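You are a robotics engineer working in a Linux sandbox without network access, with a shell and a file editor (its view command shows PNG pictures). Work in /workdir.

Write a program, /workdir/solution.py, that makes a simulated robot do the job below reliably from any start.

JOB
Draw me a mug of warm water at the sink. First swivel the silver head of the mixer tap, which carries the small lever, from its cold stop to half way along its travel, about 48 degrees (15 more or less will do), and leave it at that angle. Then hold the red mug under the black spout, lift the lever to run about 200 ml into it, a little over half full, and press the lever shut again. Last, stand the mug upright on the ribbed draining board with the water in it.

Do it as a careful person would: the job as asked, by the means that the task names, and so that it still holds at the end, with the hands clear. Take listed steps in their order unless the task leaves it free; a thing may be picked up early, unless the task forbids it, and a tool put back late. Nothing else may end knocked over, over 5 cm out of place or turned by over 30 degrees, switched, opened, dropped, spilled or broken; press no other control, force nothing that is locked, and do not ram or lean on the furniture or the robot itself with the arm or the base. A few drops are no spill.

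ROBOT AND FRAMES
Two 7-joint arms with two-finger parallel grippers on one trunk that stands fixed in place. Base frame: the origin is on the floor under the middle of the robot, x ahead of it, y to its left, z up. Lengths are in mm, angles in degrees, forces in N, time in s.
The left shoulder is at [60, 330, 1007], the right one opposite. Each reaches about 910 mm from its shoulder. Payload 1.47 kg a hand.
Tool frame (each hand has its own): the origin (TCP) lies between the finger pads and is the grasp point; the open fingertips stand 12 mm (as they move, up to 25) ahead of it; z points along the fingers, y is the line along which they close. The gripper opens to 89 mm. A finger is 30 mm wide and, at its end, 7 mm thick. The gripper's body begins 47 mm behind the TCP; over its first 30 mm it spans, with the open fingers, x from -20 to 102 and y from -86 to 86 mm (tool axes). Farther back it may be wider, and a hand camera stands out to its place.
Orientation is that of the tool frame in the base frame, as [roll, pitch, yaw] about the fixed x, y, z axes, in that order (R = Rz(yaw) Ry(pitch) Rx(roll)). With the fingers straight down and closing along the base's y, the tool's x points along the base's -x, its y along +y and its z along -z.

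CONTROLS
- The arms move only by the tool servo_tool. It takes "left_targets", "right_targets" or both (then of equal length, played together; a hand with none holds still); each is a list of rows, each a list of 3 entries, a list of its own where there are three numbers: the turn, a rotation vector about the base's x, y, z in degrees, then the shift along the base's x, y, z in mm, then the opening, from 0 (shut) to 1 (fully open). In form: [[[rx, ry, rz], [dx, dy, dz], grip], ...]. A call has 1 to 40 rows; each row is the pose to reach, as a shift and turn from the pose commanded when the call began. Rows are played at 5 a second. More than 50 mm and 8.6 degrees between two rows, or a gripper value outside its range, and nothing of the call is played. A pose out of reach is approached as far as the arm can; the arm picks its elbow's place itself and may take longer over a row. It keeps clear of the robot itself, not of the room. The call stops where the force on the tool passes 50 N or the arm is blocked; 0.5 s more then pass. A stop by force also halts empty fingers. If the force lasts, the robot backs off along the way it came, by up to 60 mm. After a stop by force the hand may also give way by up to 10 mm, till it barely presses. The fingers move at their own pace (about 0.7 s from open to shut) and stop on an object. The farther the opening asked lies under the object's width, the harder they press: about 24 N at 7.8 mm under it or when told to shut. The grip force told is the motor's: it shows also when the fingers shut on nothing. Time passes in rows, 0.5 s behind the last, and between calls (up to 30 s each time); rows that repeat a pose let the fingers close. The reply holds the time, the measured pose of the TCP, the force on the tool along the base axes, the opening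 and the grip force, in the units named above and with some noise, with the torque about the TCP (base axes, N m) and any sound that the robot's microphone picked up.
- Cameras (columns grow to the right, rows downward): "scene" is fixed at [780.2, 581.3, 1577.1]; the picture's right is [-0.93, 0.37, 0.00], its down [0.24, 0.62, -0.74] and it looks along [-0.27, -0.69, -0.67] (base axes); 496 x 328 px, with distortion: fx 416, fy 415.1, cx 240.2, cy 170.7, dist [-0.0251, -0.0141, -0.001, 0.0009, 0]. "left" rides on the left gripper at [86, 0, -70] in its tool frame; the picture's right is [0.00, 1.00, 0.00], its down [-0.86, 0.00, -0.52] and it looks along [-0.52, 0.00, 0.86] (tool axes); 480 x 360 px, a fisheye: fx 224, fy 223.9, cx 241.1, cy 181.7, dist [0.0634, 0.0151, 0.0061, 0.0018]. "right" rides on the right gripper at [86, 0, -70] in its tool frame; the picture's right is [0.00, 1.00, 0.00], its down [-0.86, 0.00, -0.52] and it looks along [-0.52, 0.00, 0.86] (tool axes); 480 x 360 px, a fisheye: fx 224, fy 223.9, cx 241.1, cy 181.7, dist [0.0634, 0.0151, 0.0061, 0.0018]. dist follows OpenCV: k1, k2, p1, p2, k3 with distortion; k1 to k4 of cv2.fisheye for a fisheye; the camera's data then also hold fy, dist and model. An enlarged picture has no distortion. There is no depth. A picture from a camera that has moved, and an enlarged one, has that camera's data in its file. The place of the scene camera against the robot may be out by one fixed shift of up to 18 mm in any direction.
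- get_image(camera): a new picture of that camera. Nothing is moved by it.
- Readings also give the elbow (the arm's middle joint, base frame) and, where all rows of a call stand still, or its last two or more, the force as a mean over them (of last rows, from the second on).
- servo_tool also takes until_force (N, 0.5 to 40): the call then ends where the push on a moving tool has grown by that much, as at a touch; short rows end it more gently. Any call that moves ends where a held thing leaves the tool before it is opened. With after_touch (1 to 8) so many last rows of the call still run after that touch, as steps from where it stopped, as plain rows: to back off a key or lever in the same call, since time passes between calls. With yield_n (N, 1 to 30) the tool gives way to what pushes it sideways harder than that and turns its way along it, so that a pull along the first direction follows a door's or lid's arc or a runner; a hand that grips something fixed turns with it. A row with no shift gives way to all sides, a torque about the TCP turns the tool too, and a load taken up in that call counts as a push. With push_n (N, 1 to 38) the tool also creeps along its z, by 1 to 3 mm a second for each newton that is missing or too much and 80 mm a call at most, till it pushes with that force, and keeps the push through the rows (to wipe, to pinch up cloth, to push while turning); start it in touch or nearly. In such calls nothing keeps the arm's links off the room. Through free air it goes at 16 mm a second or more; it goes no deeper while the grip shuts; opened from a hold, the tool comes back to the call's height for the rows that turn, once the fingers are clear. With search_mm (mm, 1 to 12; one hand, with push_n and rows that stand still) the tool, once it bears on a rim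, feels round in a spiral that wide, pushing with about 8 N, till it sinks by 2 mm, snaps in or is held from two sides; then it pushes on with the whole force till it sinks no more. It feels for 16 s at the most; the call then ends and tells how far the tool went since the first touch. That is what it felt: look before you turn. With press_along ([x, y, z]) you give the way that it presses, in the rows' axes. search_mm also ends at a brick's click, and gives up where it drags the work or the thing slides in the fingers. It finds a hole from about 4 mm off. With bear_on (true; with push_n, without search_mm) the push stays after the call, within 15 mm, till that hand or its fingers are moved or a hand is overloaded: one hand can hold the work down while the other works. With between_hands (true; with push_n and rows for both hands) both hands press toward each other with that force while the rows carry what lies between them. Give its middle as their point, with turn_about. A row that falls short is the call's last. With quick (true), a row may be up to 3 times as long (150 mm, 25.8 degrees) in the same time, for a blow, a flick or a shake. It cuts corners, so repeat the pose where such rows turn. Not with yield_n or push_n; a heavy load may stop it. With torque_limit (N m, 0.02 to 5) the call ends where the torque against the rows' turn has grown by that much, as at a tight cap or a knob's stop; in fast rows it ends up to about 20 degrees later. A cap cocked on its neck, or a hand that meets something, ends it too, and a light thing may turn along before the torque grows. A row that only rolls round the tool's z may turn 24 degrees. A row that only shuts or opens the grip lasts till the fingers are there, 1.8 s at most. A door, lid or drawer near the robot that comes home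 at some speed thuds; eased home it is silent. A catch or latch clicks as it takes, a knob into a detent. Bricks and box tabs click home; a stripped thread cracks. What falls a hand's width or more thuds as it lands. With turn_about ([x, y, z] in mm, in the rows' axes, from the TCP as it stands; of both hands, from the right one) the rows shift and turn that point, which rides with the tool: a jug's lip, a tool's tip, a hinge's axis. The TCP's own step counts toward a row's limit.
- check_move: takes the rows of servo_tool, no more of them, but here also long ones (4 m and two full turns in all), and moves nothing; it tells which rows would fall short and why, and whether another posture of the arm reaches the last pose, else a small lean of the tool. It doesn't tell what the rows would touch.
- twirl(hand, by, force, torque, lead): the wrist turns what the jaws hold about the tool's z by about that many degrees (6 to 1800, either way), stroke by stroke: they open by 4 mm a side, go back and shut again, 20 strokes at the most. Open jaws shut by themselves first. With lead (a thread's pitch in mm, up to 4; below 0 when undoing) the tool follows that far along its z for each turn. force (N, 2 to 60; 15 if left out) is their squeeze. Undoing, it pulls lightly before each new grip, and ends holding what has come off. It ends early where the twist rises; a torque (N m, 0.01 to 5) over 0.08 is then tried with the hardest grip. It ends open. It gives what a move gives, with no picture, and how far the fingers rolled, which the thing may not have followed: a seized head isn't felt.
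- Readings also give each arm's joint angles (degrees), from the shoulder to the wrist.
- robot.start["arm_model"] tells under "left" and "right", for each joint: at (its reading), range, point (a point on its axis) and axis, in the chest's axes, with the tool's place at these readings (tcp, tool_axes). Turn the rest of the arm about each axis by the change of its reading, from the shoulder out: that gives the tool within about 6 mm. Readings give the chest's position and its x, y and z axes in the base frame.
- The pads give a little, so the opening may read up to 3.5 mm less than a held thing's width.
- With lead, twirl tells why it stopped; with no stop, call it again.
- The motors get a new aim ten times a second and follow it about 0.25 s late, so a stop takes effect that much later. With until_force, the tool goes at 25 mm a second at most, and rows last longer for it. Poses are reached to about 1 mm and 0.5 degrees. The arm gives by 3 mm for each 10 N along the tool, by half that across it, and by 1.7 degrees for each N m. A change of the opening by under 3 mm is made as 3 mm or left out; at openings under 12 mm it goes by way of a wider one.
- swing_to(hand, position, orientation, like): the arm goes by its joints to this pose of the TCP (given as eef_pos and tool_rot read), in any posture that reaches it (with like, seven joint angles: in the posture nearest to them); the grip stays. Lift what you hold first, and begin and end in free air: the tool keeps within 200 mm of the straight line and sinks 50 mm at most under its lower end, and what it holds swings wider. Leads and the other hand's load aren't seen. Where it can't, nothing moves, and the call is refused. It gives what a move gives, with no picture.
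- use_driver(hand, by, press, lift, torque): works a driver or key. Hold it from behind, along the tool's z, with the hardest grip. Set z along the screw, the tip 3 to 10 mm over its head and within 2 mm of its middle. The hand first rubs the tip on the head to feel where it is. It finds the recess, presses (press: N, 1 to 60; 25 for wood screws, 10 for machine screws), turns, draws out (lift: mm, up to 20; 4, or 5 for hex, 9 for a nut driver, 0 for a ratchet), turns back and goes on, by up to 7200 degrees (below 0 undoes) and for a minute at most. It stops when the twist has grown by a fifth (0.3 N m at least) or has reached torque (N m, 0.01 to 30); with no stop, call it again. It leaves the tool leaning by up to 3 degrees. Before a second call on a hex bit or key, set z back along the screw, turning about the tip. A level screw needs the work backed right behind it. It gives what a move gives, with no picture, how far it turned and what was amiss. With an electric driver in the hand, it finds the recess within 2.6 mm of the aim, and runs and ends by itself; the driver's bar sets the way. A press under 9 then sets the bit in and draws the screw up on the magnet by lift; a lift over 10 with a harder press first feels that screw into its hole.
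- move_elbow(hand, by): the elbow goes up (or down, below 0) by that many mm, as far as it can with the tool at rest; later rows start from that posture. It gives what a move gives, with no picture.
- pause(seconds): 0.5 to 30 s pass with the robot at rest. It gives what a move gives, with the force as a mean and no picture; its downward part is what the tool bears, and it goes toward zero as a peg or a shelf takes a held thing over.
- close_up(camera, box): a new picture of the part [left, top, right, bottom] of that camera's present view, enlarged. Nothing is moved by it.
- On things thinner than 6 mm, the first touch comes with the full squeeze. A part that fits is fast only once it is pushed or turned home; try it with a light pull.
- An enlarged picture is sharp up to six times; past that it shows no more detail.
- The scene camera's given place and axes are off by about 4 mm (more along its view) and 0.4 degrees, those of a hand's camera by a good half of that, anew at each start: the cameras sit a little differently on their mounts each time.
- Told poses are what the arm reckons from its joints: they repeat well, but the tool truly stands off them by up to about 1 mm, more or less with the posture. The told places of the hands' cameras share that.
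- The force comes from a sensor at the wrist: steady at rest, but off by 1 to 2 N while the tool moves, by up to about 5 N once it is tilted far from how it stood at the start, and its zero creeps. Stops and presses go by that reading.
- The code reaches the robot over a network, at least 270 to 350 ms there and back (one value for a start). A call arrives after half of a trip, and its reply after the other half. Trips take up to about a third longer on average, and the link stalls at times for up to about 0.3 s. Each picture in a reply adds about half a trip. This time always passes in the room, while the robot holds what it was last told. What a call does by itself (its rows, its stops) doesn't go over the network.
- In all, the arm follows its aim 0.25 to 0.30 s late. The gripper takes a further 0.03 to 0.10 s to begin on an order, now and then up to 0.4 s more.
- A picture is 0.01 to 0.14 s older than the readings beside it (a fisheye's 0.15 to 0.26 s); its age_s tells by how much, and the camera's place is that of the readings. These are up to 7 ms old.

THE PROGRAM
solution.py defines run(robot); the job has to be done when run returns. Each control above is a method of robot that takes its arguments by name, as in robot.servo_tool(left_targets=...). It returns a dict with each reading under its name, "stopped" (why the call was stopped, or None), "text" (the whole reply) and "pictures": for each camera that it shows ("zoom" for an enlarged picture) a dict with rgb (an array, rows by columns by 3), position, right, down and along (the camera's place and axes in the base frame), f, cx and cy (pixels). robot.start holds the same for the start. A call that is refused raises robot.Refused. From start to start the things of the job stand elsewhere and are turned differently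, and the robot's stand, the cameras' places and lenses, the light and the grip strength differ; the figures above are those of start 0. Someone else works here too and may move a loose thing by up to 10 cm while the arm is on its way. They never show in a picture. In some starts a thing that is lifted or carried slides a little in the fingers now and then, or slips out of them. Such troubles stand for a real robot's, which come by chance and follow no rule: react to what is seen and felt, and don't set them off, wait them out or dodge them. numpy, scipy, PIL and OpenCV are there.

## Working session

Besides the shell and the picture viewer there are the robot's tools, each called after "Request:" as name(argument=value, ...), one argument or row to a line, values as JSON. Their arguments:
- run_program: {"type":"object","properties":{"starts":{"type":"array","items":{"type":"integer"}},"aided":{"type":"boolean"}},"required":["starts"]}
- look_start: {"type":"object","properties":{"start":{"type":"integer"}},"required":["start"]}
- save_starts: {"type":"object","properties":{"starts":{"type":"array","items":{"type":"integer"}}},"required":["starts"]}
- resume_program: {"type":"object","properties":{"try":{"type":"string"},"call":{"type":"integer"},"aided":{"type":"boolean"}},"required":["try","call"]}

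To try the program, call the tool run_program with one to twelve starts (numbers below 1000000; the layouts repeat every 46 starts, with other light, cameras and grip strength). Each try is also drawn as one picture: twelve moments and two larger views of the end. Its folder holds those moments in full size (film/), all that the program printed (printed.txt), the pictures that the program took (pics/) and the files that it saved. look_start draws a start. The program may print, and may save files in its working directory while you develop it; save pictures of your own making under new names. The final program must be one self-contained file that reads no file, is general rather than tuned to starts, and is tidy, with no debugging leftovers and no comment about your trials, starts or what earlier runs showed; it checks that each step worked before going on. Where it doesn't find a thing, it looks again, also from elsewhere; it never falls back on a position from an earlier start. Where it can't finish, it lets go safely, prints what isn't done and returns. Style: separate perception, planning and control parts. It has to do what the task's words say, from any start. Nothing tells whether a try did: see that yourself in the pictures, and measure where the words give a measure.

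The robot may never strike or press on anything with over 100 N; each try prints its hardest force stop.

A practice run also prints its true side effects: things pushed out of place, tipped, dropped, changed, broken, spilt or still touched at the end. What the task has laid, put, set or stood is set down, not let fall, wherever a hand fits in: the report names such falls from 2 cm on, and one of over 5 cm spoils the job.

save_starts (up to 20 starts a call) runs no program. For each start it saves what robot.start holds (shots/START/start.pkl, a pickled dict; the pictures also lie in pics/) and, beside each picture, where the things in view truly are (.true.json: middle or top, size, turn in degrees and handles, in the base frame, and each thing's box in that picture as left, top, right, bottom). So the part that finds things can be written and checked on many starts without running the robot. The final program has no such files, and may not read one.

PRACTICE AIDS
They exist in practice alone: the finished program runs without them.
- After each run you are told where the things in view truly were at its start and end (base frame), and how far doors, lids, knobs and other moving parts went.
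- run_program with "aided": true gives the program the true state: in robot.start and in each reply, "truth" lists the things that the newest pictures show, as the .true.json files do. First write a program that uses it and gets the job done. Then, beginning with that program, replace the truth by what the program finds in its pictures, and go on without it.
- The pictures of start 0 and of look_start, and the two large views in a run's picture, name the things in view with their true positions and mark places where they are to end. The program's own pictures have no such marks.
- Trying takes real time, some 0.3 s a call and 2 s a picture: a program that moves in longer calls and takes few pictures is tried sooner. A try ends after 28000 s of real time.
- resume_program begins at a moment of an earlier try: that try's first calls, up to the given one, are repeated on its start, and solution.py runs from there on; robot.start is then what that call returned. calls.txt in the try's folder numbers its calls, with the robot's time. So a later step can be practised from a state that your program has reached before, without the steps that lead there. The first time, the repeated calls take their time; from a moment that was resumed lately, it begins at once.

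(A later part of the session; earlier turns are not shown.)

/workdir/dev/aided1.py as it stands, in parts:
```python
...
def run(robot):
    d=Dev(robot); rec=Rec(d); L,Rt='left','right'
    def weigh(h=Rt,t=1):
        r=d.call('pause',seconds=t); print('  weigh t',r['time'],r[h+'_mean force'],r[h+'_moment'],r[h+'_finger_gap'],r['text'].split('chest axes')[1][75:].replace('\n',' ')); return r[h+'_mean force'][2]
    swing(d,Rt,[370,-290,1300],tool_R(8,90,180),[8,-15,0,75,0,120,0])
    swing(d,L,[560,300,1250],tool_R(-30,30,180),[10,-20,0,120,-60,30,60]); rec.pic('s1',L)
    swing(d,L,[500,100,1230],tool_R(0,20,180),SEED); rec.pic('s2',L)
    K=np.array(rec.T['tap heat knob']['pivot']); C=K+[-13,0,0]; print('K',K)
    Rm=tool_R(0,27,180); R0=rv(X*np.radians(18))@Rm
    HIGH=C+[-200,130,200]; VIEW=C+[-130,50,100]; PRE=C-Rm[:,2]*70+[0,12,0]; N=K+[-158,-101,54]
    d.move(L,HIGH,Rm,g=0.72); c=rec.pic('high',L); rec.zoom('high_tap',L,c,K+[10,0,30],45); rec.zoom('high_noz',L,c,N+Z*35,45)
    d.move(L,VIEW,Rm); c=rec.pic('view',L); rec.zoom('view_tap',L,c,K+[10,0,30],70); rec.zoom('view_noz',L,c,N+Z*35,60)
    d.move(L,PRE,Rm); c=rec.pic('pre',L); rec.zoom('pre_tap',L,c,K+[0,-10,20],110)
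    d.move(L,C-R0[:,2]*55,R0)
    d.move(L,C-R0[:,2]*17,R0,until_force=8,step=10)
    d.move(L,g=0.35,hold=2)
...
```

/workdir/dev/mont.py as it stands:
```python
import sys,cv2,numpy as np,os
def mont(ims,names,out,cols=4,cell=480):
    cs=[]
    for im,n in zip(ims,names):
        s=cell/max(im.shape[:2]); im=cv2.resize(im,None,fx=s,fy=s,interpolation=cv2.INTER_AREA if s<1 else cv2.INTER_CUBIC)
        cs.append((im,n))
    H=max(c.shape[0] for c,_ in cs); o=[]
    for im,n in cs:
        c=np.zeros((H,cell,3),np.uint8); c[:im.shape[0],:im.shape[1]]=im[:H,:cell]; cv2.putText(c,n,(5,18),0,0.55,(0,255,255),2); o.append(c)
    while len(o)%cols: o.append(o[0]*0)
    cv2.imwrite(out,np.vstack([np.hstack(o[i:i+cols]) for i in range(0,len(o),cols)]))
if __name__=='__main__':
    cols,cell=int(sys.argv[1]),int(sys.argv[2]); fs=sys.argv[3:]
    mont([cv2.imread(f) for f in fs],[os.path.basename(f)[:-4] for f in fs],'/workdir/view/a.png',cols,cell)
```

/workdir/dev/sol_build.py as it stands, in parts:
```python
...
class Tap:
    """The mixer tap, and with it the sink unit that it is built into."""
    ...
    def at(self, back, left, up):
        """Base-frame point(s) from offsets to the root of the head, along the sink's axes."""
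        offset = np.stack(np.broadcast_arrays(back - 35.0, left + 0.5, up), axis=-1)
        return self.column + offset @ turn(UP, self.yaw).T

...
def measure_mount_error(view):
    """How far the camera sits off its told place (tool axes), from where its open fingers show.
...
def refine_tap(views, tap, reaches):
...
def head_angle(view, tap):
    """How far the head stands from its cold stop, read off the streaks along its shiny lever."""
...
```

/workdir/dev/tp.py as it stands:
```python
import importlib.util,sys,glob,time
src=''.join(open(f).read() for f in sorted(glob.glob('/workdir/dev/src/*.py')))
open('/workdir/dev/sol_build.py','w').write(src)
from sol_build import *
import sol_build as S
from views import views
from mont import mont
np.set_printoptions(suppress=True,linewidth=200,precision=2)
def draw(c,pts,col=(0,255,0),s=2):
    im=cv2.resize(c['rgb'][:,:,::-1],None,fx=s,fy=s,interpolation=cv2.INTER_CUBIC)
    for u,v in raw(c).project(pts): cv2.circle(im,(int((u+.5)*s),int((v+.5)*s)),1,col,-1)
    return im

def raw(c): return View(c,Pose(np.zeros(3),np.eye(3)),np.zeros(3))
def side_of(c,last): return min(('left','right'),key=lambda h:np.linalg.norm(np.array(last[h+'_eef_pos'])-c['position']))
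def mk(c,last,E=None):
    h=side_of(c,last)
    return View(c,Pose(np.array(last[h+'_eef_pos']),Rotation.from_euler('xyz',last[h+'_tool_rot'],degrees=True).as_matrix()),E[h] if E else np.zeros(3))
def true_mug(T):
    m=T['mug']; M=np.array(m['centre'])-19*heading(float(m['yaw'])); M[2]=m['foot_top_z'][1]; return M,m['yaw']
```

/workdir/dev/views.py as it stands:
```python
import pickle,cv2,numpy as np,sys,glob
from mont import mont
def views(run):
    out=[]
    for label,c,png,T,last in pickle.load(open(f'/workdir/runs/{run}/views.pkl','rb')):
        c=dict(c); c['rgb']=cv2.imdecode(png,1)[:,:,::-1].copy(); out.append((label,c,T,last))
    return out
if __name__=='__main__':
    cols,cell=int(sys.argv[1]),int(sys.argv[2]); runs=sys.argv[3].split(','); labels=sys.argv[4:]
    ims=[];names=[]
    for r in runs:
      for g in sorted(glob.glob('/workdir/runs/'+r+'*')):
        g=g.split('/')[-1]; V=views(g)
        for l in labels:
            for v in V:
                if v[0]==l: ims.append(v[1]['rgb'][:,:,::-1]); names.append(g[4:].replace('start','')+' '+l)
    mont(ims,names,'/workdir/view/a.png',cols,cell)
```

```bash
cd /workdir/runs; cut -c1-200 010_start3/printed.txt; echo; cut -c1-170 010_start22/printed.txt
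```

```text
  #1 swing r t3.8 [370.0, -290.3, 1300.5] F [0.1, -0.3, -0.3] gap 88.9 q [6, -14, 1, 72, 0, 121, -1]  
  #2 swing l t7.0 [539.9, 300.7, 1250.7] F [0.0, 1.7, -1.1] gap 88.9 q [29, -36, -24, 130, 16, 26, -34]  
  #3 pic left {'heat ': -0.0, 'spout': 0.0} ('mug', [275.0, 173.0], [860.0, 955.0], -6.0, 0)
  #4 swing l t10.6 [500.0, 100.0, 1229.9] F [1.6, 1.3, -1.2] gap 88.9 q [15, -31, 16, 130, -59, 28, 74]  
  #5 pic left {'heat ': -0.0, 'spout': 0.0, 'lever': 0.0} ('mug', [275.0, 173.0], [860.0, 955.0], -6.0, 0)
  #6 servo l t13.5 [521.5, 134.2, 1070.7] F [2.1, 1.5, -1.5] gap 88.9 q [2, -23, 25, 140, -77, 25, 102]  
  #7 pic left {'heat ': -0.0, 'spout': 0.0, 'lever': 0.0} ('mug', [275.0, 173.0], [860.0, 955.0], -6.0, 0)
yaws [0.0, -0.25, 0.5]
  #9 servo l t16.9 [636.4, -3.4, 958.2] F [1.2, 1.8, -1.6] gap 63.8 q [7, 23, 34, 111, -108, 42, 119]  
  #10 pic left {'heat ': -0.0, 'lever': 0.0, 'spout': 0.0} ('mug', [275.0, 173.0], [860.0, 955.0], -6.0, 0)
Tap's head at [695.7 -12.7 926.7], yaw 0.0, angle 1.6398404514516418 [-0.2 -4.  -5.9]
  #11 servo l t19.5 [651.4, -18.9, 947.5] F [1.5, 1.0, -1.9] gap 63.8 q [14, 30, 32, 103, -103, 54, 101]  
  #12 servo l t21.5 [679.0, -15.1, 934.7] F [1.7, 1.4, -1.5] gap 63.8 q [14, 34, 30, 99, -105, 52, 100]  
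  #13 servo l t24.6 [679.0, -13.4, 935.7] F [1.18, 3.24, -0.36] gap 41.4 q [14, 34, 30, 99, -105, 52, 100]  
  #14 servo l t28.0 [678.9, -5.6, 934.6] F [-1.9, 6.4, 0.9] gap 41.4 q [-2, 32, 37, 105, -135, 31, 161]  
  #15 servo l t29.6 [678.8, -5.6, 934.5] F [0.81, 1.65, -1.18] gap 61.6 q [-2, 32, 37, 105, -135, 31, 161]  
  #16 servo l t32.1 [633.6, -0.9, 958.3] F [1.6, 1.4, -1.5] gap 61.6 q [6, 22, 34, 112, -107, 42, 119]  
  #17 servo l t34.3 [518.7, 138.5, 1071.5] F [2.3, 1.9, -1.5] gap 61.6 q [1, -24, 26, 141, -76, 24, 100]  
  #18 pic left {'heat ': 47.0, 'spout': 0.0, 'lever': 0.0} ('mug', [275.0, 173.0], [860.0, 955.0], -6.0, 0)
The head stands at 49 degrees.
  #20 swing l t37.6 [318.5, 172.5, 1180.9] F [1.2, 0.9, 0.0] gap 61.6 q [39, -40, 0, 120, -10, 88, 38]  
  #21 pic left {'heat ': 47.0, 'spout': 0.0} ('mug', [275.0, 173.0], [860.0, 955.0], -6.0, 0)
mug Mug(rim=array([277.5, 172. , 956.3]), axis=array([0., 0., 1.]), handle=-5.664448093768071) place [368.7 212.3 860.7]
  #23 servo l t41.0 [277.4, 172.3, 1000.7] F [0.0, -0.1, 0.4] gap 88.5 q [50, -43, -11, 147, -8, 76, 8]  
  #24 pic left {'heat ': 47.0, 'spout': 0.0} ('mug', [275.0, 173.0], [860.0, 955.0], -6.0, 0)
  #26 servo l t43.6 [276.3, 174.0, 988.1] F [-0.1, -0.1, 0.0] gap 88.5 q [50, -44, -11, 149, -8, 74, 8]  
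  #27 servo l t46.7 [276.5, 173.4, 934.0] F [0.1, -0.1, -0.1] gap 88.5 q [50, -42, -13, 157, -9, 64, 9]  
  #28 pic left {'heat ': 47.0, 'spout': 0.0} ('mug', [275.0, 173.0], [860.0, 955.0], -6.0, 0)
close in left [276.4 173.3 955.7] False Mug(rim=array([276.4, 173.8, 956.5]), axis=array([0., 0., 1.]), handle=-5.664448093768071)
  #29 servo l t49.2 [276.2, 173.3, 933.9] F [-0.13, 0.0, 0.26] gap 77.9 q [50, -42, -13, 157, -9, 64, 9]  
  #30 servo l t50.8 [276.3, 174.0, 947.8] F [-0.1, 0.0, -2.8] gap 77.9 q [50, -42, -13, 155, -9, 67, 8]  
  #31 servo l t54.0 [368.8, 212.4, 947.4] F [-0.2, 0.1, -2.8] gap 77.9 q [32, -27, -10, 145, -5, 61, 56]  
  #32 servo l t56.3 [368.9, 212.3, 934.1] F [-0.1, 0.2, -2.4] gap 77.9 q [32, -26, -10, 147, -5, 59, 56] stopped in row 7 (left hand): the force on the tool changed by as much as was asked; the comman
  #33 servo l t57.5 [369.1, 212.2, 934.1] F [-0.12, 0.09, -0.27] gap 88.5 q [32, -26, -10, 147, -5, 59, 55]  
  #34 servo l t59.5 [368.4, 212.1, 1013.8] F [-0.1, 0.1, 0.1] gap 88.5 q [31, -29, -8, 136, -4, 73, 55]  
  #35 swing l t61.1 [318.9, 171.9, 1181.5] F [0.5, 0.8, -0.3] gap 88.5 q [38, -40, 0, 119, -9, 88, 38]  
  #36 pic left {'heat ': 47.0, 'spout': 0.0} ('mug', [368.0, 212.0], [860.0, 955.0], 59.0, 0)
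mug Mug(rim=array([369.9, 211.2, 956.3]), axis=array([0., 0., 1.]), handle=58.830740776888064) place [368.7 212.3 860.7]
  #38 swing l t65.1 [480.3, 499.5, 1250.0] F [1.4, 0.8, -0.6] gap 88.5 q [-19, -22, -2, 104, 0, 69, -2]  
  #39 swing r t68.0 [309.0, 103.3, 1200.7] F [0.2, 0.6, -0.7] gap 88.9 q [57, -8, 2, 94, 0, 74, 0]  
  #40 swing r t71.8 [339.7, 158.4, 1041.6] F [-0.5, 0.8, -1.5] gap 88.9 q [58, -1, 3, 146, 0, -33, 0]  
  #41 pic right {'heat ': 47.0, 'spout': 0.0, 'lever': 0.0} ('mug', [368.0, 212.0], [860.0, 955.0], 59.0, 0)
  #43 servo r t74.7 [333.8, 151.2, 954.4] F [-0.6, 1.2, -2.0] gap 88.9 q [57, 14, 3, 149, 0, -51, -1]  
  #44 pic right {'heat ': 47.0, 'lever': 0.0, 'spout': 0.0} ('mug', [368.0, 212.0], [860.0, 955.0], 59.0, 0)
  #46 servo r t77.2 [338.7, 161.3, 949.5] F [-0.9, 0.8, -1.3] gap 88.9 q [57, 16, 4, 147, 0, -51, -1]  
  #47 servo r t80.4 [365.4, 208.9, 928.2] F [-0.4, 0.8, -1.6] gap 88.9 q [60, 26, 0, 135, 0, -49, 0]  
  #48 pic right {'heat ': 47.0, 'lever': 0.0, 'spout': 0.0} ('mug', [368.0, 212.0], [860.0, 955.0], 59.0, 0)
close in right [368.2 212.9 955.7] False Mug(rim=array([368.6, 213. , 956. ]), axis=array([0., 0., 1.]), handle=59.79730524628866)
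  #49 servo r t82.9 [365.5, 208.5, 928.3] F [-0.63, 0.83, -1.55] gap 77.1 q [60, 26, 0, 135, 0, -49, 0]  
  #50 servo r t85.0 [365.1, 208.7, 973.1] F [-0.4, 0.9, -4.6] gap 77.9 q [60, 18, 0, 136, 0, -42, 0]  
  #51 pic right {'heat ': 47.0, 'lever': 0.0, 'spout': 0.0} ('mug', [368.0, 212.0], [862.0, 957.0], 61.0, 0)
hold 77.9 None
Stopped: the mug has left the fingers. Not done: run the water into the mug; stand the mug on the board.

  #1 swing r t3.6 [370.0, -290.4, 1300.1] F [0.2, -0.4, 0.3] gap 88.8 q [9, -13, -1, 72, 0, 121, 0]  
  #2 swing l t6.7 [540.0, 300.3, 1249.8] F [-0.4, -0.6, -0.1] gap 88.8 q [28, -36, -23, 130, 16, 26, -34]  
  #3 pic left {'heat ': -0.0, 'spout': 0.0} ('mug', [488.0, 204.0], [860.0, 955.0], -177.0, 0)
  #4 swing l t10.3 [500.1, 99.7, 1230.1] F [-0.5, -0.1, -0.6] gap 88.8 q [15, -30, 16, 130, -59, 28, 75]  
  #5 pic left {'heat ': -0.0, 'spout': 0.0} ('mug', [488.0, 204.0], [860.0, 955.0], -177.0, 0)
  #6 servo l t13.5 [621.0, 34.7, 1072.2] F [-0.6, 0.0, -0.2] gap 88.8 q [8, 7, 31, 112, -84, 43, 103]  
  #7 pic left {'heat ': -0.0, 'spout': 0.0, 'lever': 0.0} ('mug', [488.0, 204.0], [860.0, 955.0], -177.0, 0)
yaws [0.0, 0.0, -0.25]
  #9 servo l t16.8 [736.0, -103.5, 959.1] F [-0.4, -0.1, -0.3] gap 64.0 q [22, 49, 28, 72, -99, 46, 100]  
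  #10 pic left {'heat ': -0.0, 'lever': 0.0, 'spout': 0.0} ('mug', [488.0, 204.0], [860.0, 955.0], -177.0, 0)
Tap's head at [ 797.6 -113.7  925.6], yaw 0.0, angle -0.09779744653033032 [-1.3 -2.  -1. ]
  #11 servo l t19.4 [754.1, -120.3, 946.5] F [-0.5, -0.5, -0.3] gap 64.0 q [30, 60, 25, 55, -95, 56, 78]  
  #12 servo l t21.5 [780.2, -116.0, 933.4] F [-0.4, -0.2, -0.3] gap 64.0 q [30, 67, 25, 44, -95, 54, 73]  
  #13 servo l t24.0 [780.8, -114.7, 934.3] F [-1.03, 1.18, 0.23] gap 42.0 q [30, 67, 25, 44, -95, 54, 73]  
  #14 servo l t27.6 [780.4, -107.7, 933.6] F [-3.2, 6.4, 2.3] gap 42.0 q [17, 58, 27, 63, -113, 27, 134]  
  #15 servo l t29.9 [780.2, -107.9, 933.4] F [-0.29, 0.26, -0.09] gap 61.6 q [17, 58, 27, 63, -113, 27, 134]  
  #16 servo l t32.5 [735.8, -101.6, 956.9] F [-0.5, -0.4, -0.3] gap 61.6 q [23, 48, 25, 73, -98, 44, 101]  
  #17 servo l t35.0 [620.4, 37.1, 1071.0] F [-0.5, -0.2, -0.2] gap 61.6 q [12, 7, 26, 112, -83, 41, 103]  
  #18 pic left {'heat ': 48.7, 'spout': 0.0, 'lever': 0.0} ('mug', [488.0, 204.0], [860.0, 955.0], -177.0, 0)
The head stands at 50 degrees.
  #20 swing l t38.5 [420.1, 71.0, 1179.6] F [-0.2, -0.1, 0.1] gap 61.6 q [32, -14, 8, 100, -8, 82, 40]  
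  #21 pic left {'heat ': 48.7, 'spout': 0.0} ('mug', [488.0, 204.0], [860.0, 955.0], -177.0, 0)
mug Mug(rim=array([487.4, 203. , 957.6]), axis=array([0., 0., 1.]), handle=-173.8323217106948) place [470.6 141.3 859.6]
  #23 servo l t42.0 [487.6, 202.7, 1002.4] F [-0.1, -0.5, 0.5] gap 88.8 q [20, -6, -3, 117, 0, 68, 53]  
  #24 pic left {'heat ': 48.7, 'spout': 0.0, 'lever': 0.0} ('mug', [488.0, 204.0], [860.0, 955.0], -177.0, 0)
  #26 servo l t44.6 [487.8, 202.9, 987.7] F [0.0, -0.4, 0.3] gap 88.8 q [20, -5, -3, 119, 0, 66, 53]  
  #27 servo l t47.6 [487.3, 202.5, 932.1] F [0.0, -0.2, 0.0] gap 88.8 q [20, -2, -3, 125, 0, 57, 53]  
  #28 pic left {'heat ': 48.7, 'spout': 0.0, 'lever': 0.0} ('mug', [488.0, 204.0], [860.0, 955.0], -177.0, 0)
close in left [487.6 202.4 954.6] False None
  #29 servo l t50.0 [487.7, 202.5, 1000.3] F [0.0, -0.2, 0.2] gap 88.8 q [19, -6, -3, 118, 0, 68, 53]  
  #30 servo l t51.4 [487.5, 202.5, 999.8] F [-0.06, -0.19, 0.16] gap 88.8 q [19, -6, -3, 118, 0, 68, 53]  
  #31 pic left {'heat ': 48.7, 'spout': 0.0, 'lever': 0.0} ('mug', [488.0, 204.0], [860.0, 955.0], -177.0, 0)
  #33 servo l t54.0 [487.5, 202.4, 988.0] F [-0.1, -0.2, 0.4] gap 88.8 q [19, -5, -3, 119, 0, 66, 53]  
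  #34 servo l t57.0 [487.7, 202.4, 932.2] F [-0.1, -0.3, 0.3] gap 88.8 q [19, -2, -2, 125, 0, 57, 53]  
  #35 pic left {'heat ': 48.7, 'spout': 0.0, 'lever': 0.0} ('mug', [488.0, 204.0], [860.0, 955.0], -177.0, 0)
close in left [487.6 202.5 954.6] False None
  #36 servo l t59.4 [487.4, 202.4, 1000.2] F [-0.3, -0.3, 0.0] gap 88.8 q [19, -6, -2, 118, 0, 68, 53]  
  #37 servo l t60.8 [487.3, 202.5, 999.7] F [-0.17, -0.33, 0.01] gap 88.8 q [19, -6, -2, 118, 0, 68, 53]  
  #38 pic left {'heat ': 48.7, 'spout': 0.0, 'lever': 0.0} ('mug', [488.0, 204.0], [860.0, 955.0], -177.0, 0)
  #40 servo l t63.4 [487.4, 202.3, 987.2] F [0.2, -0.4, 0.3] gap 88.8 q [19, -5, -2, 119, 0, 66, 53]  
  #41 servo l t66.4 [487.4, 202.2, 932.6] F [0.1, -0.5, 0.1] gap 88.8 q [19, -2, -2, 125, 0, 57, 53]  
  #42 pic left {'heat ': 48.7, 'spout': 0.0, 'lever': 0.0} ('mug', [488.0, 204.0], [860.0, 955.0], -177.0, 0)
close in left [487.3 202.4 954.6] False None
  #43 servo l t68.7 [487.5, 202.0, 1000.0] F [-0.3, -0.4, 0.3] gap 88.8 q [18, -6, -2, 118, 0, 68, 53]  
  #44 swing l t70.1 [421.2, 71.7, 1180.0] F [0.2, -0.3, 0.0] gap 88.8 q [34, -14, 6, 100, -8, 82, 40]  
  #45 pic left {'heat ': 48.7, 'spout': 0.0} ('mug', [488.0, 204.0], [860.0, 955.0], -177.0, 0)
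mug Mug(rim=array([487.4, 202.9, 957.7]), axis=array([0., 0., 1.]), handle=-173.91383270215726) place [470.6 141.3 859.6]
  #47 servo l t73.7 [487.8, 202.7, 1002.1] F [-0.1, -0.3, 0.3] gap 88.8 q [22, -6, -5, 117, 0, 68, 53]  
  #48 pic left {'heat ': 48.7, 'spout': 0.0, 'lever': 0.0} ('mug', [488.0, 204.0], [860.0, 955.0], -177.0, 0)
  #50 servo l t76.2 [487.6, 202.5, 987.8] F [-0.4, -0.3, 0.3] gap 88.8 q [22, -5, -5, 119, 0, 66, 53]  
  #51 servo l t79.3 [487.5, 202.7, 932.1] F [0.0, -0.1, 0.4] gap 88.8 q [22, -2, -5, 125, 0, 57, 53]  
  #52 pic left {'heat ': 48.7, 'spout': 0.0, 'lever': 0.0} ('mug', [488.0, 204.0], [860.0, 955.0], -177.0, 0)
close in left [487.4 202.5 954.6] False None
  #53 servo l t81.6 [487.5, 202.9, 1000.1] F [0.1, -0.5, 0.0] gap 88.8 q [21, -6, -5, 118, 0, 68, 53]  
  #54 servo l t83.0 [487.4, 202.9, 999.6] F [-0.03, -0.42, -0.1] gap 88.8 q [21, -6, -5, 118, 0, 68, 53]  
  #55 pic left {'heat ': 48.7, 'spout': 0.0, 'lever': 0.0} ('mug', [488.0, 204.0], [860.0, 955.0], -177.0, 0)
  #57 servo l t85.6 [487.2, 201.9, 987.7] F [-0.1, -0.1, 0.2] gap 88.8 q [21, -5, -4, 119, 0, 66, 53]  
  #58 servo l t88.6 [487.2, 202.3, 932.9] F [-0.2, -0.2, 0.1] gap 88.8 q [21, -2, -4, 125, 0, 57, 53]  
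  #59 pic left {'heat ': 48.7, 'spout': 0.0, 'lever': 0.0} ('mug', [488.0, 204.0], [860.0, 955.0], -177.0, 0)
close in left [487.6 202.3 954.6] False None
  #60 servo l t90.9 [487.6, 201.9, 1000.0] F [0.0, -0.4, -0.3] gap 88.8 q [21, -6, -4, 118, 0, 68, 53]  
  #61 servo l t92.4 [487.5, 202.0, 999.7] F [-0.02, -0.4, -0.23] gap 88.8 q [21, -6, -4, 118, 0, 68, 53]  
  #62 pic left {'heat ': 48.7, 'spout': 0.0, 'lever': 0.0} ('mug', [488.0, 204.0], [860.0, 955.0], -177.0, 0)
  #64 servo l t95.0 [487.8, 202.6, 987.2] F [-0.2, -0.4, 0.1] gap 88.8 q [21, -5, -4, 119, 0, 66, 53]  
  #65 servo l t98.1 [487.1, 202.6, 932.2] F [-0.2, -0.3, -0.1] gap 88.8 q [20, -2, -4, 125, 0, 57, 53]  
  #66 pic left {'heat ': 48.7, 'spout': 0.0, 'lever': 0.0} ('mug', [488.0, 204.0], [860.0, 955.0], -177.0, 0)
close in left [487.5 202.5 954.6] False Mug(rim=array([487.5, 202.2, 956.7]), axis=array([0., 0., 1.]), handle=-173.91383270215726)
  #67 servo l t100.4 [487.3, 202.6, 932.7] F [-0.28, -0.25, -0.01] gap 78.8 q [20, -2, -4, 125, 0, 57, 53]  
  #68 servo l t102.1 [487.6, 202.6, 946.5] F [-0.1, -0.2, -2.8] gap 78.8 q [20, -3, -4, 124, 0, 59, 53]  
  #69 servo l t107.3 [470.1, 141.0, 946.3] F [0.0, -0.3, -3.1] gap 78.8 q [26, -2, -1, 123, 0, 59, -76]  
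  #70 servo l t109.6 [470.9, 140.8, 933.0] F [0.2, -0.6, -2.2] gap 78.8 q [26, -1, -1, 124, 0, 57, -76] stopped in row 8 (left hand): the force on the tool changed by as 
  #71 servo l t110.9 [471.0, 140.8, 933.2] F [-0.13, -0.36, -0.54] gap 88.8 q [26, -1, -1, 124, 0, 57, -76]  
  #72 servo l t113.0 [470.4, 141.7, 1013.1] F [-0.4, -0.4, -0.3] gap 88.8 q [26, -5, -1, 115, 0, 70, -76]  
  #73 swing l t116.3 [420.3, 71.7, 1180.0] F [-0.1, -0.5, -0.3] gap 88.8 q [32, -14, 7, 100, -8, 82, 40]  
  #74 pic left {'heat ': 48.7, 'spout': 0.0} ('mug', [470.0, 140.0], [860.0, 955.0], 46.0, 0)
mug Mug(rim=array([471.6, 140.8, 956.7]), axis=array([0., 0., 1.]), handle=45.32881379325371) place [470.6 141.3 859.6]
  #76 swing l t120.3 [480.9, 499.8, 1250.0] F [-0.3, -0.2, -0.2] gap 88.8 q [-19, -22, -2, 104, 0, 68, -2]  
  #77 swing r t122.4 [388.7, 46.3, 1199.4] F [-0.4, -0.3, -0.2] gap 88.8 q [46, -9, 2, 94, 0, 74, 0]  
  #78 swing r t125.6 [431.5, 94.6, 1041.9] F [-0.9, -0.6, 0.7] gap 88.8 q [48, -1, 1, 146, 0, -33, 0]  
  #79 pic right {'heat ': 48.7, 'spout': 0.0, 'lever': 0.0} ('mug', [470.0, 140.0], [860.0, 955.0], 46.0, 0)
  #81 servo r t128.3 [421.3, 89.5, 956.3] F [-0.9, -0.6, 0.3] gap 88.8 q [48, 13, 2, 149, 0, -50, 0]  
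  #82 pic right {'heat ': 48.7, 'lever': 0.0, 'spout': 0.0} ('mug', [470.0, 140.0], [860.0, 955.0], 46.0, 0)
  #84 servo r t130.9 [430.9, 96.6, 949.1] F [-1.0, -1.0, 0.4] gap 88.8 q [48, 16, 2, 146, 0, -50, 0]  
  #85 servo r t134.1 [466.4, 137.8, 926.6] F [-1.1, -0.7, 0.3] gap 88.8 q [48, 26, 2, 135, 1, -49, -1]  
  #86 pic right {'heat ': 48.7, 'lever': 0.0} ('mug', [470.0, 140.0], [860.0, 955.0], 46.0, 0)
close in right [470.3 141.6 954.6] False Mug(rim=array([470.5, 141.8, 956.1]), axis=array([0., 0., 1.]), handle=46.76739588008694)
  #87 servo r t136.8 [466.6, 137.5, 926.9] F [-1.01, -0.86, 0.35] gap 77.5 q [48, 26, 2, 135, 1, -49, -1]  
  #88 servo r t138.5 [466.1, 136.7, 968.3] F [-0.8, -0.7, -2.8] gap 77.5 q [47, 19, 2, 136, 0, -42, -1]  
  #89 pic right {'heat ': 48.7, 'lever': 0.0, 'spout': 0.0} ('mug', [470.0, 140.0], [901.0, 997.0], 47.0, 1)
hold 77.5 (array([29.4, -0.4, -5.3]), 0.5775303488490406)
  #90 servo r t143.2 [612.4, -135.7, 928.7] F [-0.9, -0.4, -2.6] gap 77.5 q [27, 22, -9, 142, -2, -52, 4]  
  #91 pic right {'heat ': 48.7, 'lever': 0.0, 'spout': 0.0} ('mug', [617.0, -135.0], [861.0, 957.0], 17.0, 0)
hold 77.5 (array([28.6, -0.7, -5.3]), 1.9040789800826161)
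  #92 servo r t145.7 [640.5, -216.7, 928.8] F [-1.0, -0.6, -2.6] gap 77.5 q [24, 23, -15, 141, -4, -51, 7]  
  #93 pic right {'heat ': 48.7, 'lever': 0.0, 'spout': 0.0} ('mug', [645.0, -216.0], [861.0, 957.0], 9.0, 0)
hold 77.5 (array([28.9, -0.9, -5.1]), 0.9565613637624382)
  #94 swing l t150.1 [620.5, 36.2, 1070.2] F [-0.6, -0.3, -0.5] gap 88.8 q [6, 7, 32, 112, -84, 42, 103]  
  #95 servo l t152.3 [749.4, -103.4, 1013.3] F [-0.9, -0.5, -0.5] gap 35.6 q [18, 46, 30, 70, -98, 40, 93]  
  #96 servo l t155.2 [790.9, -112.6, 994.2] F [-0.9, -0.4, -0.2] gap 35.6 q [21, 58, 29, 54, -96, 39, 86]  
  #97 servo l t156.7 [790.8, -112.3, 994.7] F [-0.95, 0.2, -0.05] gap 9.6 q [21, 58, 29, 54, -96, 39, 86]  
  #98 pic right {'heat ': 49.7, 'lever': -0.0, 'spout': 0.0} ('mug', [645.0, -216.0], [861.0, 957.0], 9.0, 0)
hold 77.5 (array([28.8, -1. , -5.1]), 0.7679523519904685)
  #99 pause r t159.0 [640.5, -216.2, 928.9] F [-1.02, -0.65, -2.56] gap 77.5 q [24, 23, -15, 141, -4, -51, 7]  
  #100 servo l t160.4 [780.1, -111.7, 994.1] F [6.0, -1.1, 0.4] gap 9.6 q [21, 55, 28, 59, -97, 39, 88]  
  #101 pause r t161.7 [640.7, -216.2, 928.6] F [-1.03, -0.66, -2.77] gap 77.5 q [24, 23, -15, 141, -4, -51, 7]  
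water (161.7, 21.406727828746174)
  #102 pause r t163.0 [640.7, -216.2, 928.6] F [-1.03, -0.64, -3.01] gap 77.5 q [24, 23, -15, 140, -4, -51, 7]  
water (163.0, 45.8715596330275)
  #103 pause r t164.3 [640.7, -216.2, 928.5] F [-1.0, -0.64, -3.29] gap 77.5 q [24, 23, -15, 140, -4, -51, 7]  
water (164.3, 74.4138634046891)
  #104 pause r t165.6 [640.7, -216.2, 928.4] F [-1.0, -0.63, -3.56] gap 77.5 q [24, 23, -15, 140, -4, -51, 7]  
water (165.6, 101.93679918450562)
  #105 pause r t166.9 [640.7, -216.2, 928.4] F [-1.02, -0.63, -3.82] gap 77.5 q [24, 23, -15, 140, -4, -51, 7]  
water (166.9, 128.44036697247705)
  #106 servo l t169.7 [791.0, -114.0, 994.7] F [-13.7, 6.9, 0.9] gap 10.0 q [22, 58, 29, 53, -96, 39, 85]  
  #107 pause r t171.6 [640.1, -216.1, 928.8] F [-0.95, -0.61, -4.45] gap 77.5 q [24, 23, -15, 140, -4, -51, 7]  
193 ml have run into the mug.
  #108 servo l t173.6 [791.1, -114.0, 994.5] F [-0.48, 0.02, -0.26] gap 35.6 q [22, 58, 29, 53, -96, 39, 85]  
  #109 servo l t176.1 [620.6, 36.4, 1070.7] F [-0.5, -0.4, -0.4] gap 35.6 q [10, 7, 28, 112, -84, 42, 103]  
  #110 swing l t179.2 [480.0, 499.6, 1250.0] F [-0.5, -0.2, -0.2] gap 35.6 q [-19, -22, -2, 104, 0, 69, -2]  
  #111 pause r t180.4 [640.5, -216.3, 928.5] F [-0.89, -0.5, -4.5] gap 77.5 q [24, 23, -15, 140, -4, -51, 7]  
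  #112 pause r t182.2 [640.4, -216.2, 928.5] F [-0.89, -0.5, -4.53] gap 77.5 q [24, 23, -15, 140, -4, -51, 7]  
after 0.03000000000000025
  #113 servo r t184.3 [611.9, -136.1, 928.6] F [-1.0, -0.6, -4.5] gap 77.5 q [29, 22, -11, 142, -3, -52, 5]  
  #114 pic right {'heat ': 48.5, 'lever': 0.0, 'spout': 0.0} ('mug', [617.0, -135.0], [861.0, 957.0], 17.0, 0)
hold 77.5 (array([28.7, -0.3, -5. ]), 1.808249165608617)
  #115 servo r t189.2 [467.0, 136.5, 938.7] F [-0.8, -0.7, -4.4] gap 77.5 q [46, 24, 4, 135, 1, -47, -2]  
  #116 pic right {'heat ': 48.5, 'lever': 0.0, 'spout': 0.0} ('mug', [470.0, 140.0], [871.0, 967.0], 46.0, 0)
hold 77.5 (array([28.8, -0.8, -5.2]), 0.35332324010611954)
  #117 servo r t192.0 [467.5, 136.4, 927.1] F [-0.7, -0.5, -2.3] gap 77.5 q [46, 26, 4, 135, 1, -49, -2] stopped in row 7 (right hand): the force on the tool changed by a
  #118 servo r t193.2 [466.8, 136.8, 927.7] F [-0.9, -0.57, -0.23] gap 88.8 q [46, 26, 4, 135, 1, -49, -2]  
  #119 servo r t195.9 [429.6, 94.8, 1039.3] F [-0.7, -0.5, 0.4] gap 88.8 q [44, -1, 5, 146, 0, -34, 0]  
  #120 pic right {'heat ': 48.5, 'spout': 0.0, 'lever': 0.0} ('mug', [471.0, 140.0], [860.0, 955.0], 47.0, 0)
  #122 swing r t200.1 [388.2, 46.5, 1199.9] F [-0.5, -0.1, 0.0] gap 88.8 q [46, -9, 2, 95, 0, 74, 0]  
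```

View /workdir/runs/010_start22/film.png

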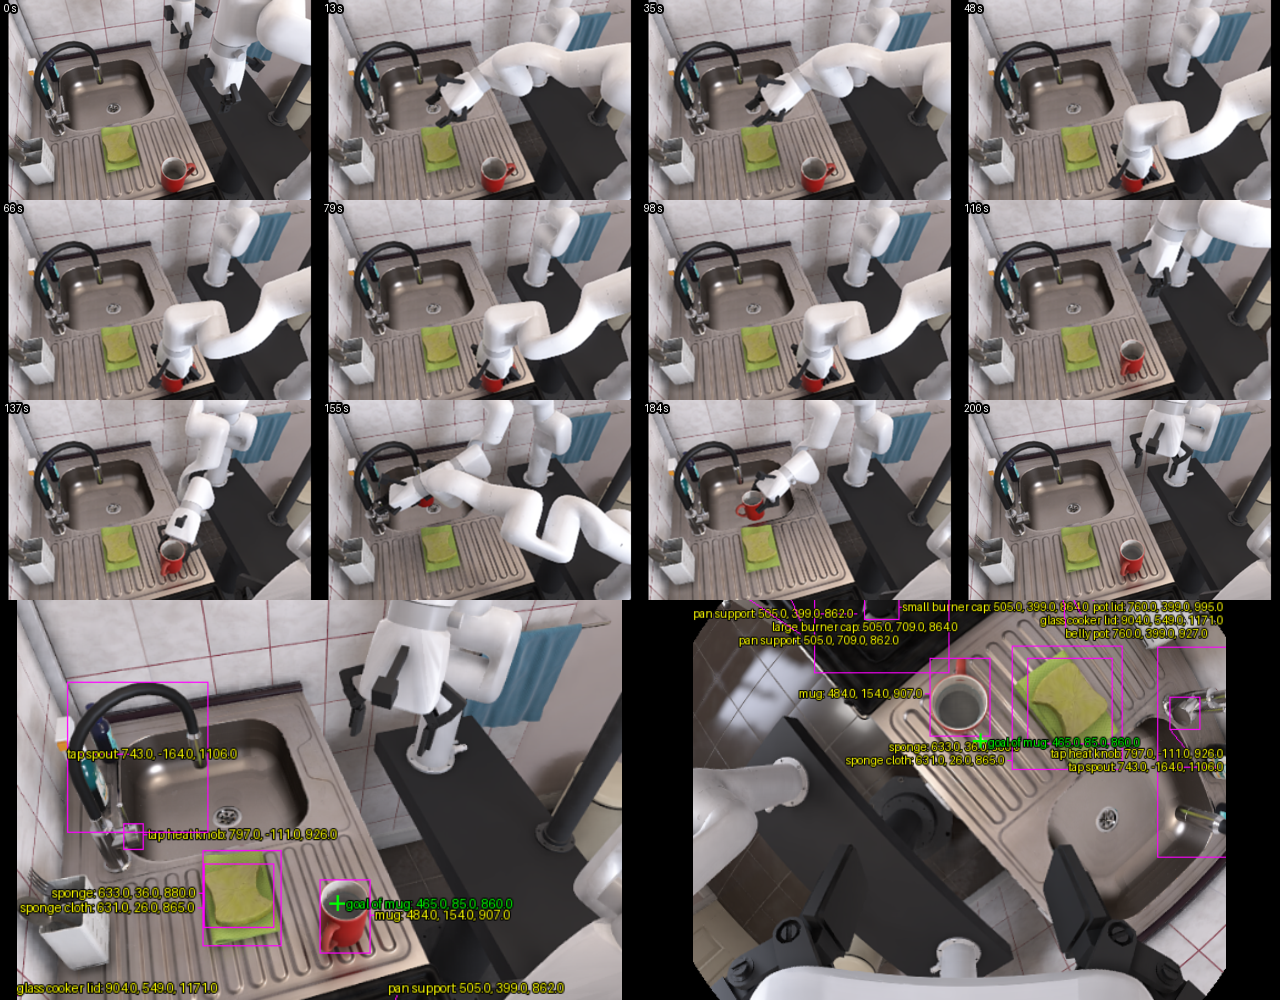

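```bash
cd /workdir/runs; grep -v "^  #" 010_start13/printed.txt | cut -c1-150; sed -n '/close in right/,/water/p' 010_start13/printed.txt | cut -c1-150; grep -v "^  #" 010_start18/printed.txt | head -8| cut -c1-150; cd ../dev; python - <<'E'
from tp import *
ims=[];names=[]
for run,ls in (('010_start3',['28l','48r','51r']),('010_start22',['28l','66l','89r']),('010_start18',['28l','196l']),('010_start13',['28l'])):
    for l,c,T,last in views(run):
        if l in ls: ims.append(c['rgb'][:,:,::-1]); names.append(run[9:]+' '+l)
mont(ims,names,'/workdir/view/a.png',3,480)
E
```

```text
yaws [0.25, -0.75, -0.25]
Tap's head at [697.3 -12.6 925.5], yaw 0.25, angle 0.5630474411580528 [-1.2 -1.9 -3. ]
The head stands at 50 degrees.
mug Mug(rim=array([374.8, 232.9, 957.3]), axis=array([0., 0., 1.]), handle=130.27951986946664) place [369.3 211.  859.5]
close in left [374.6 232.7 954.5] False None
close in left [374.5 232.8 954.5] False None
close in left [374.6 232.8 954.5] False None
mug Mug(rim=array([374.8, 232.7, 957.3]), axis=array([0., 0., 1.]), handle=130.23492465269723) place [369.3 211.  859.5]
close in left [374.6 232.7 954.5] False None
close in left [374.7 232.9 954.5] False None
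close in left [374.7 232.8 954.5] False None
mug Mug(rim=array([374.8, 232.8, 957.1]), axis=array([0., 0., 1.]), handle=130.24209256380587) place [369.3 211.  859.5]
close in left [374.4 233.  954.5] False None
close in left [374.6 232.9 954.5] False None
close in left [374.5 232.6 954.5] False None
mug Mug(rim=array([374.9, 232.6, 957.3]), axis=array([0., 0., 1.]), handle=130.35315284397566) place [369.3 211.  859.5]
close in left [374.6 232.9 954.5] False None
close in left [374.5 232.8 954.5] False None
close in left [374.6 232.8 954.5] False None
mug Mug(rim=array([374.9, 232.8, 957.2]), axis=array([0., 0., 1.]), handle=130.24725123550564) place [369.3 211.  859.5]
close in left [374.6 232.9 954.5] False Mug(rim=array([374.6, 232.5, 956.9]), axis=array([0., 0., 1.]), handle=130.24725123550564)
mug Mug(rim=array([369.8, 211.4, 956.8]), axis=array([0., 0., 1.]), handle=59.92952370403917) place [369.3 211.  859.5]
close in right [369.3 210.7 954.5] False Mug(rim=array([369.2, 210.7, 957. ]), axis=array([0., 0., 1.]), handle=60.28127648814312)
hold 76.9 (array([29.8, -0.5, -6.2]), 0.7043163549593091)
hold 76.9 (array([30.2, -0.4, -6.4]), 2.389745672879871)
hold 77.1 (array([24.3,  0.2, -4.6]), 1.7653438606662404)
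hold 77.1 (array([24.2, -0. , -4.6]), 1.7703734908468696)
water (236.5, 12.232415902140685)
water (237.8, 42.81345565749235)
water (239.1, 67.27828746177371)
water (240.4, 94.80122324159024)
water (241.7, 121.30479102956173)
204 ml have run into the mug.
after 0.009999999999999787
hold 77.6 (array([18. , -0.1, -2. ]), 2.3331060555029177)
hold 77.6 (array([17.8, -0.2, -1.8]), 2.157624321036294)
close in right [369.3 210.7 954.5] False Mug(rim=array([369.2, 210.7, 957. ]), axis=array([0., 0., 1.]), handle=60.28127648814312)
  #145 servo r t212.1 [366.6, 206.1, 926.6] F [0.94, -0.44, 0.49] gap 76.9 q [60, 26, 0, 135, 0, -49, 0]  
  #146 servo r t213.8 [366.5, 206.1, 969.7] F [1.0, -0.5, -2.5] gap 76.9 q [60, 18, 0, 136, 0, -42, 0]  
  #147 pic right {'heat ': 48.4, 'lever': 0.0, 'spout': 0.0} ('mug', [368.0, 209.0], [902.0, 998.0], 61.0, 0)
hold 76.9 (array([29.8, -0.5, -6.2]), 0.7043163549593091)
  #148 servo r t218.3 [495.5, -43.4, 927.2] F [0.5, -0.3, -3.3] gap 76.9 q [43, 16, -10, 155, -1, -58, 3]  
  #149 pic right {'heat ': 48.4, 'lever': 0.0, 'spout': 0.0} ('mug', [499.0, -42.0], [860.0, 956.0], 34.0, 0)
hold 76.9 (array([30.2, -0.4, -6.4]), 2.389745672879871)
  #150 servo r t220.9 [541.2, -115.5, 926.8] F [0.3, -0.3, -3.0] gap 77.1 q [40, 17, -17, 153, -3, -58, 6]  
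  #151 pic right {'heat ': 48.4, 'lever': 0.0, 'spout': 0.0} ('mug', [544.0, -115.0], [852.0, 950.0], 24.0, 1)
hold 77.1 (array([24.3,  0.2, -4.6]), 1.7653438606662404)
  #152 swing l t224.8 [519.5, 136.3, 1069.9] F [-0.2, 0.0, 0.2] gap 88.8 q [17, -21, 14, 140, -80, 31, 103]  
  #153 servo l t227.0 [650.1, -2.4, 1013.7] F [-0.2, 0.0, 0.2] gap 36.4 q [17, 17, 17, 108, -104, 30, 115]  
  #154 servo l t229.8 [690.8, -11.3, 995.1] F [0.3, -0.2, 0.4] gap 36.4 q [18, 25, 17, 99, -106, 30, 114]  
  #155 servo l t231.2 [690.8, -10.7, 994.7] F [-0.37, 0.84, 0.17] gap 9.7 q [18, 25, 17, 99, -106, 30, 114]  
  #156 pic right {'heat ': 49.9, 'lever': 0.0, 'spout': 0.0} ('mug', [543.0, -115.0], [852.0, 950.0], 24.0, 1)
hold 77.1 (array([24.2, -0. , -4.6]), 1.7703734908468696)
  #157 pause r t233.6 [540.9, -116.2, 927.2] F [0.41, -0.18, -2.88] gap 77.1 q [40, 17, -17, 154, -3, -58, 6]  
  #158 servo l t235.1 [680.8, -9.8, 993.8] F [7.0, 0.7, 0.4] gap 9.7 q [18, 24, 17, 102, -107, 30, 115]  
  #159 pause r t236.5 [541.0, -116.2, 927.0] F [0.64, -0.28, -3.0] gap 77.1 q [40, 17, -17, 154, -3, -58, 6]  
water (236.5, 12.232415902140685)
yaws [0.0, -0.25, 0.25]
Tap's head at [ 698.1 -112.8  923.3], yaw 0.0, angle -0.5125861368077346 [-1.6 -1.3  3.9]
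The head stands at 49 degrees.
mug Mug(rim=array([392.2,  85.4, 956.2]), axis=array([0., 0., 1.]), handle=-159.90551002085505) place [371.1 142.2 857.3]
close in left [392.7  84.1 952.3] False None
close in left [392.7  84.  952.3] False None
close in left [392.8  83.9 952.3] False None
mug Mug(rim=array([392.1,  85.4, 956.1]), axis=array([0., 0., 1.]), handle=-159.9054649939272) place [371.1 142.2 857.3]
```

View /workdir/view/a.png

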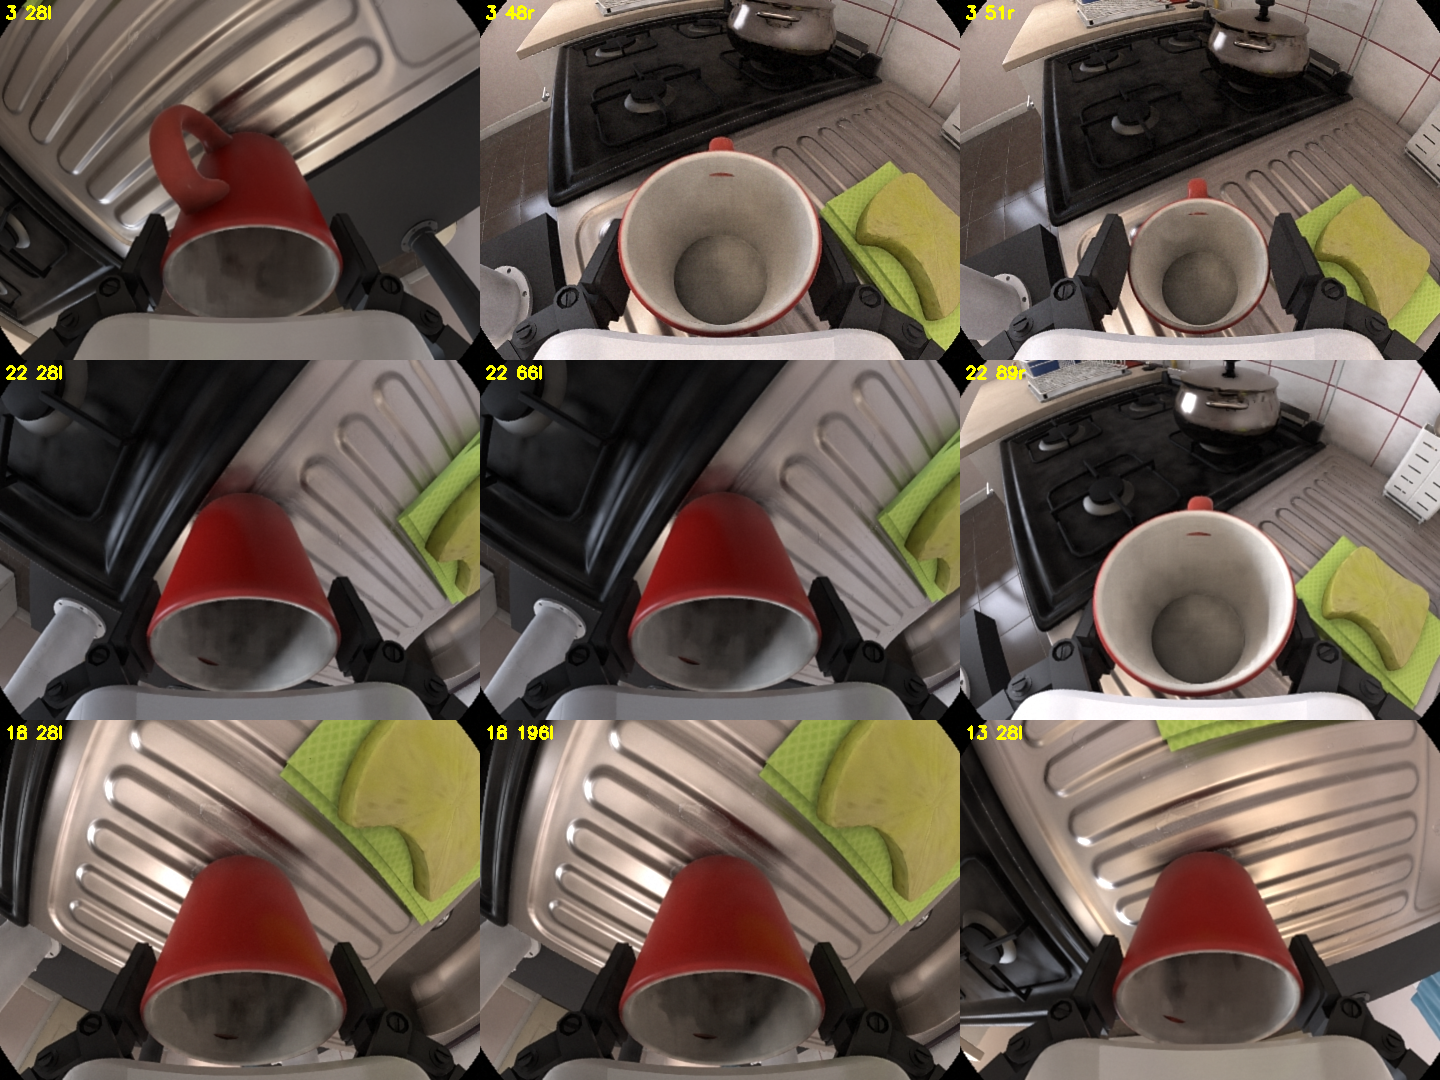

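```bash
cd /workdir/dev; cat > t_tap.py <<'E'
from tp import *
import os
for run in sorted(sum((glob.glob('/workdir/runs/'+a+'*') for a in sys.argv[1:]),[])):
    run=os.path.basename(run); V=views(run); L=[v for v in V if v[0].endswith(('l','lz'))]
    K=np.array([v[2]['tap heat knob']['pivot'] for v in V if 'tap heat knob' in v[2]][0])
    errs=[measure_mount_error(mk(c,last)) for l,c,T,last in L if l.endswith('l') and last['left_finger_gap']>88.4]
    good=np.array([e for e in errs if e is not None]); E={'left':good[0]}
    W=[mk(c,last,E) for l,c,T,last in L[:5]]
    tap=refine_tap(W,Tap(K+[35,-2,0.],0.,-152.8),(5.,3.,2.))
    a=[(round(head_angle(mk(c,last,E),tap) or -99,1),T['tap heat knob'].get('now')) for l,c,T,last in (L[3],L[6])]
    print(run,'head err',(tap.at(0,0,0)-K).round(1),'outlet',(tap.outlet-K).round(1),a,'mount',[e is not None for e in errs[:4]].index(True),good[0].round(1),np.median(good,axis=0).round(1))
E
python t_tap.py 010
```

```text
010_start13 head err [ 2.3 -2.4 -0.5] outlet [-156.2 -100.3   51.5] [(0.6, -0.0), (50.1, 48.4)] mount 2 [-1.2 -1.9 -3. ] [-1.2 -1.9 -3. ]
010_start18 head err [ 3.1 -1.8 -2.7] outlet [-154.7 -101.    49.3] [(-0.5, -0.0), (49.4, 48.8)] mount 2 [-1.6 -1.3  3.9] [-0.9 -1.7  4.2]
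010_start22 head err [ 2.6 -2.7 -0.4] outlet [-155.2 -101.9   51.6] [(-0.1, -0.0), (50.1, 48.7)] mount 2 [-1.3 -2.  -1. ] [-1.3 -2.  -1. ]
010_start3 head err [ 0.7 -1.7  0.7] outlet [-157.1 -101.    52.7] [(1.6, -0.0), (48.5, 47.0)] mount 2 [-0.2 -4.  -5.9] [ 0.2 -3.8 -5.6]
```

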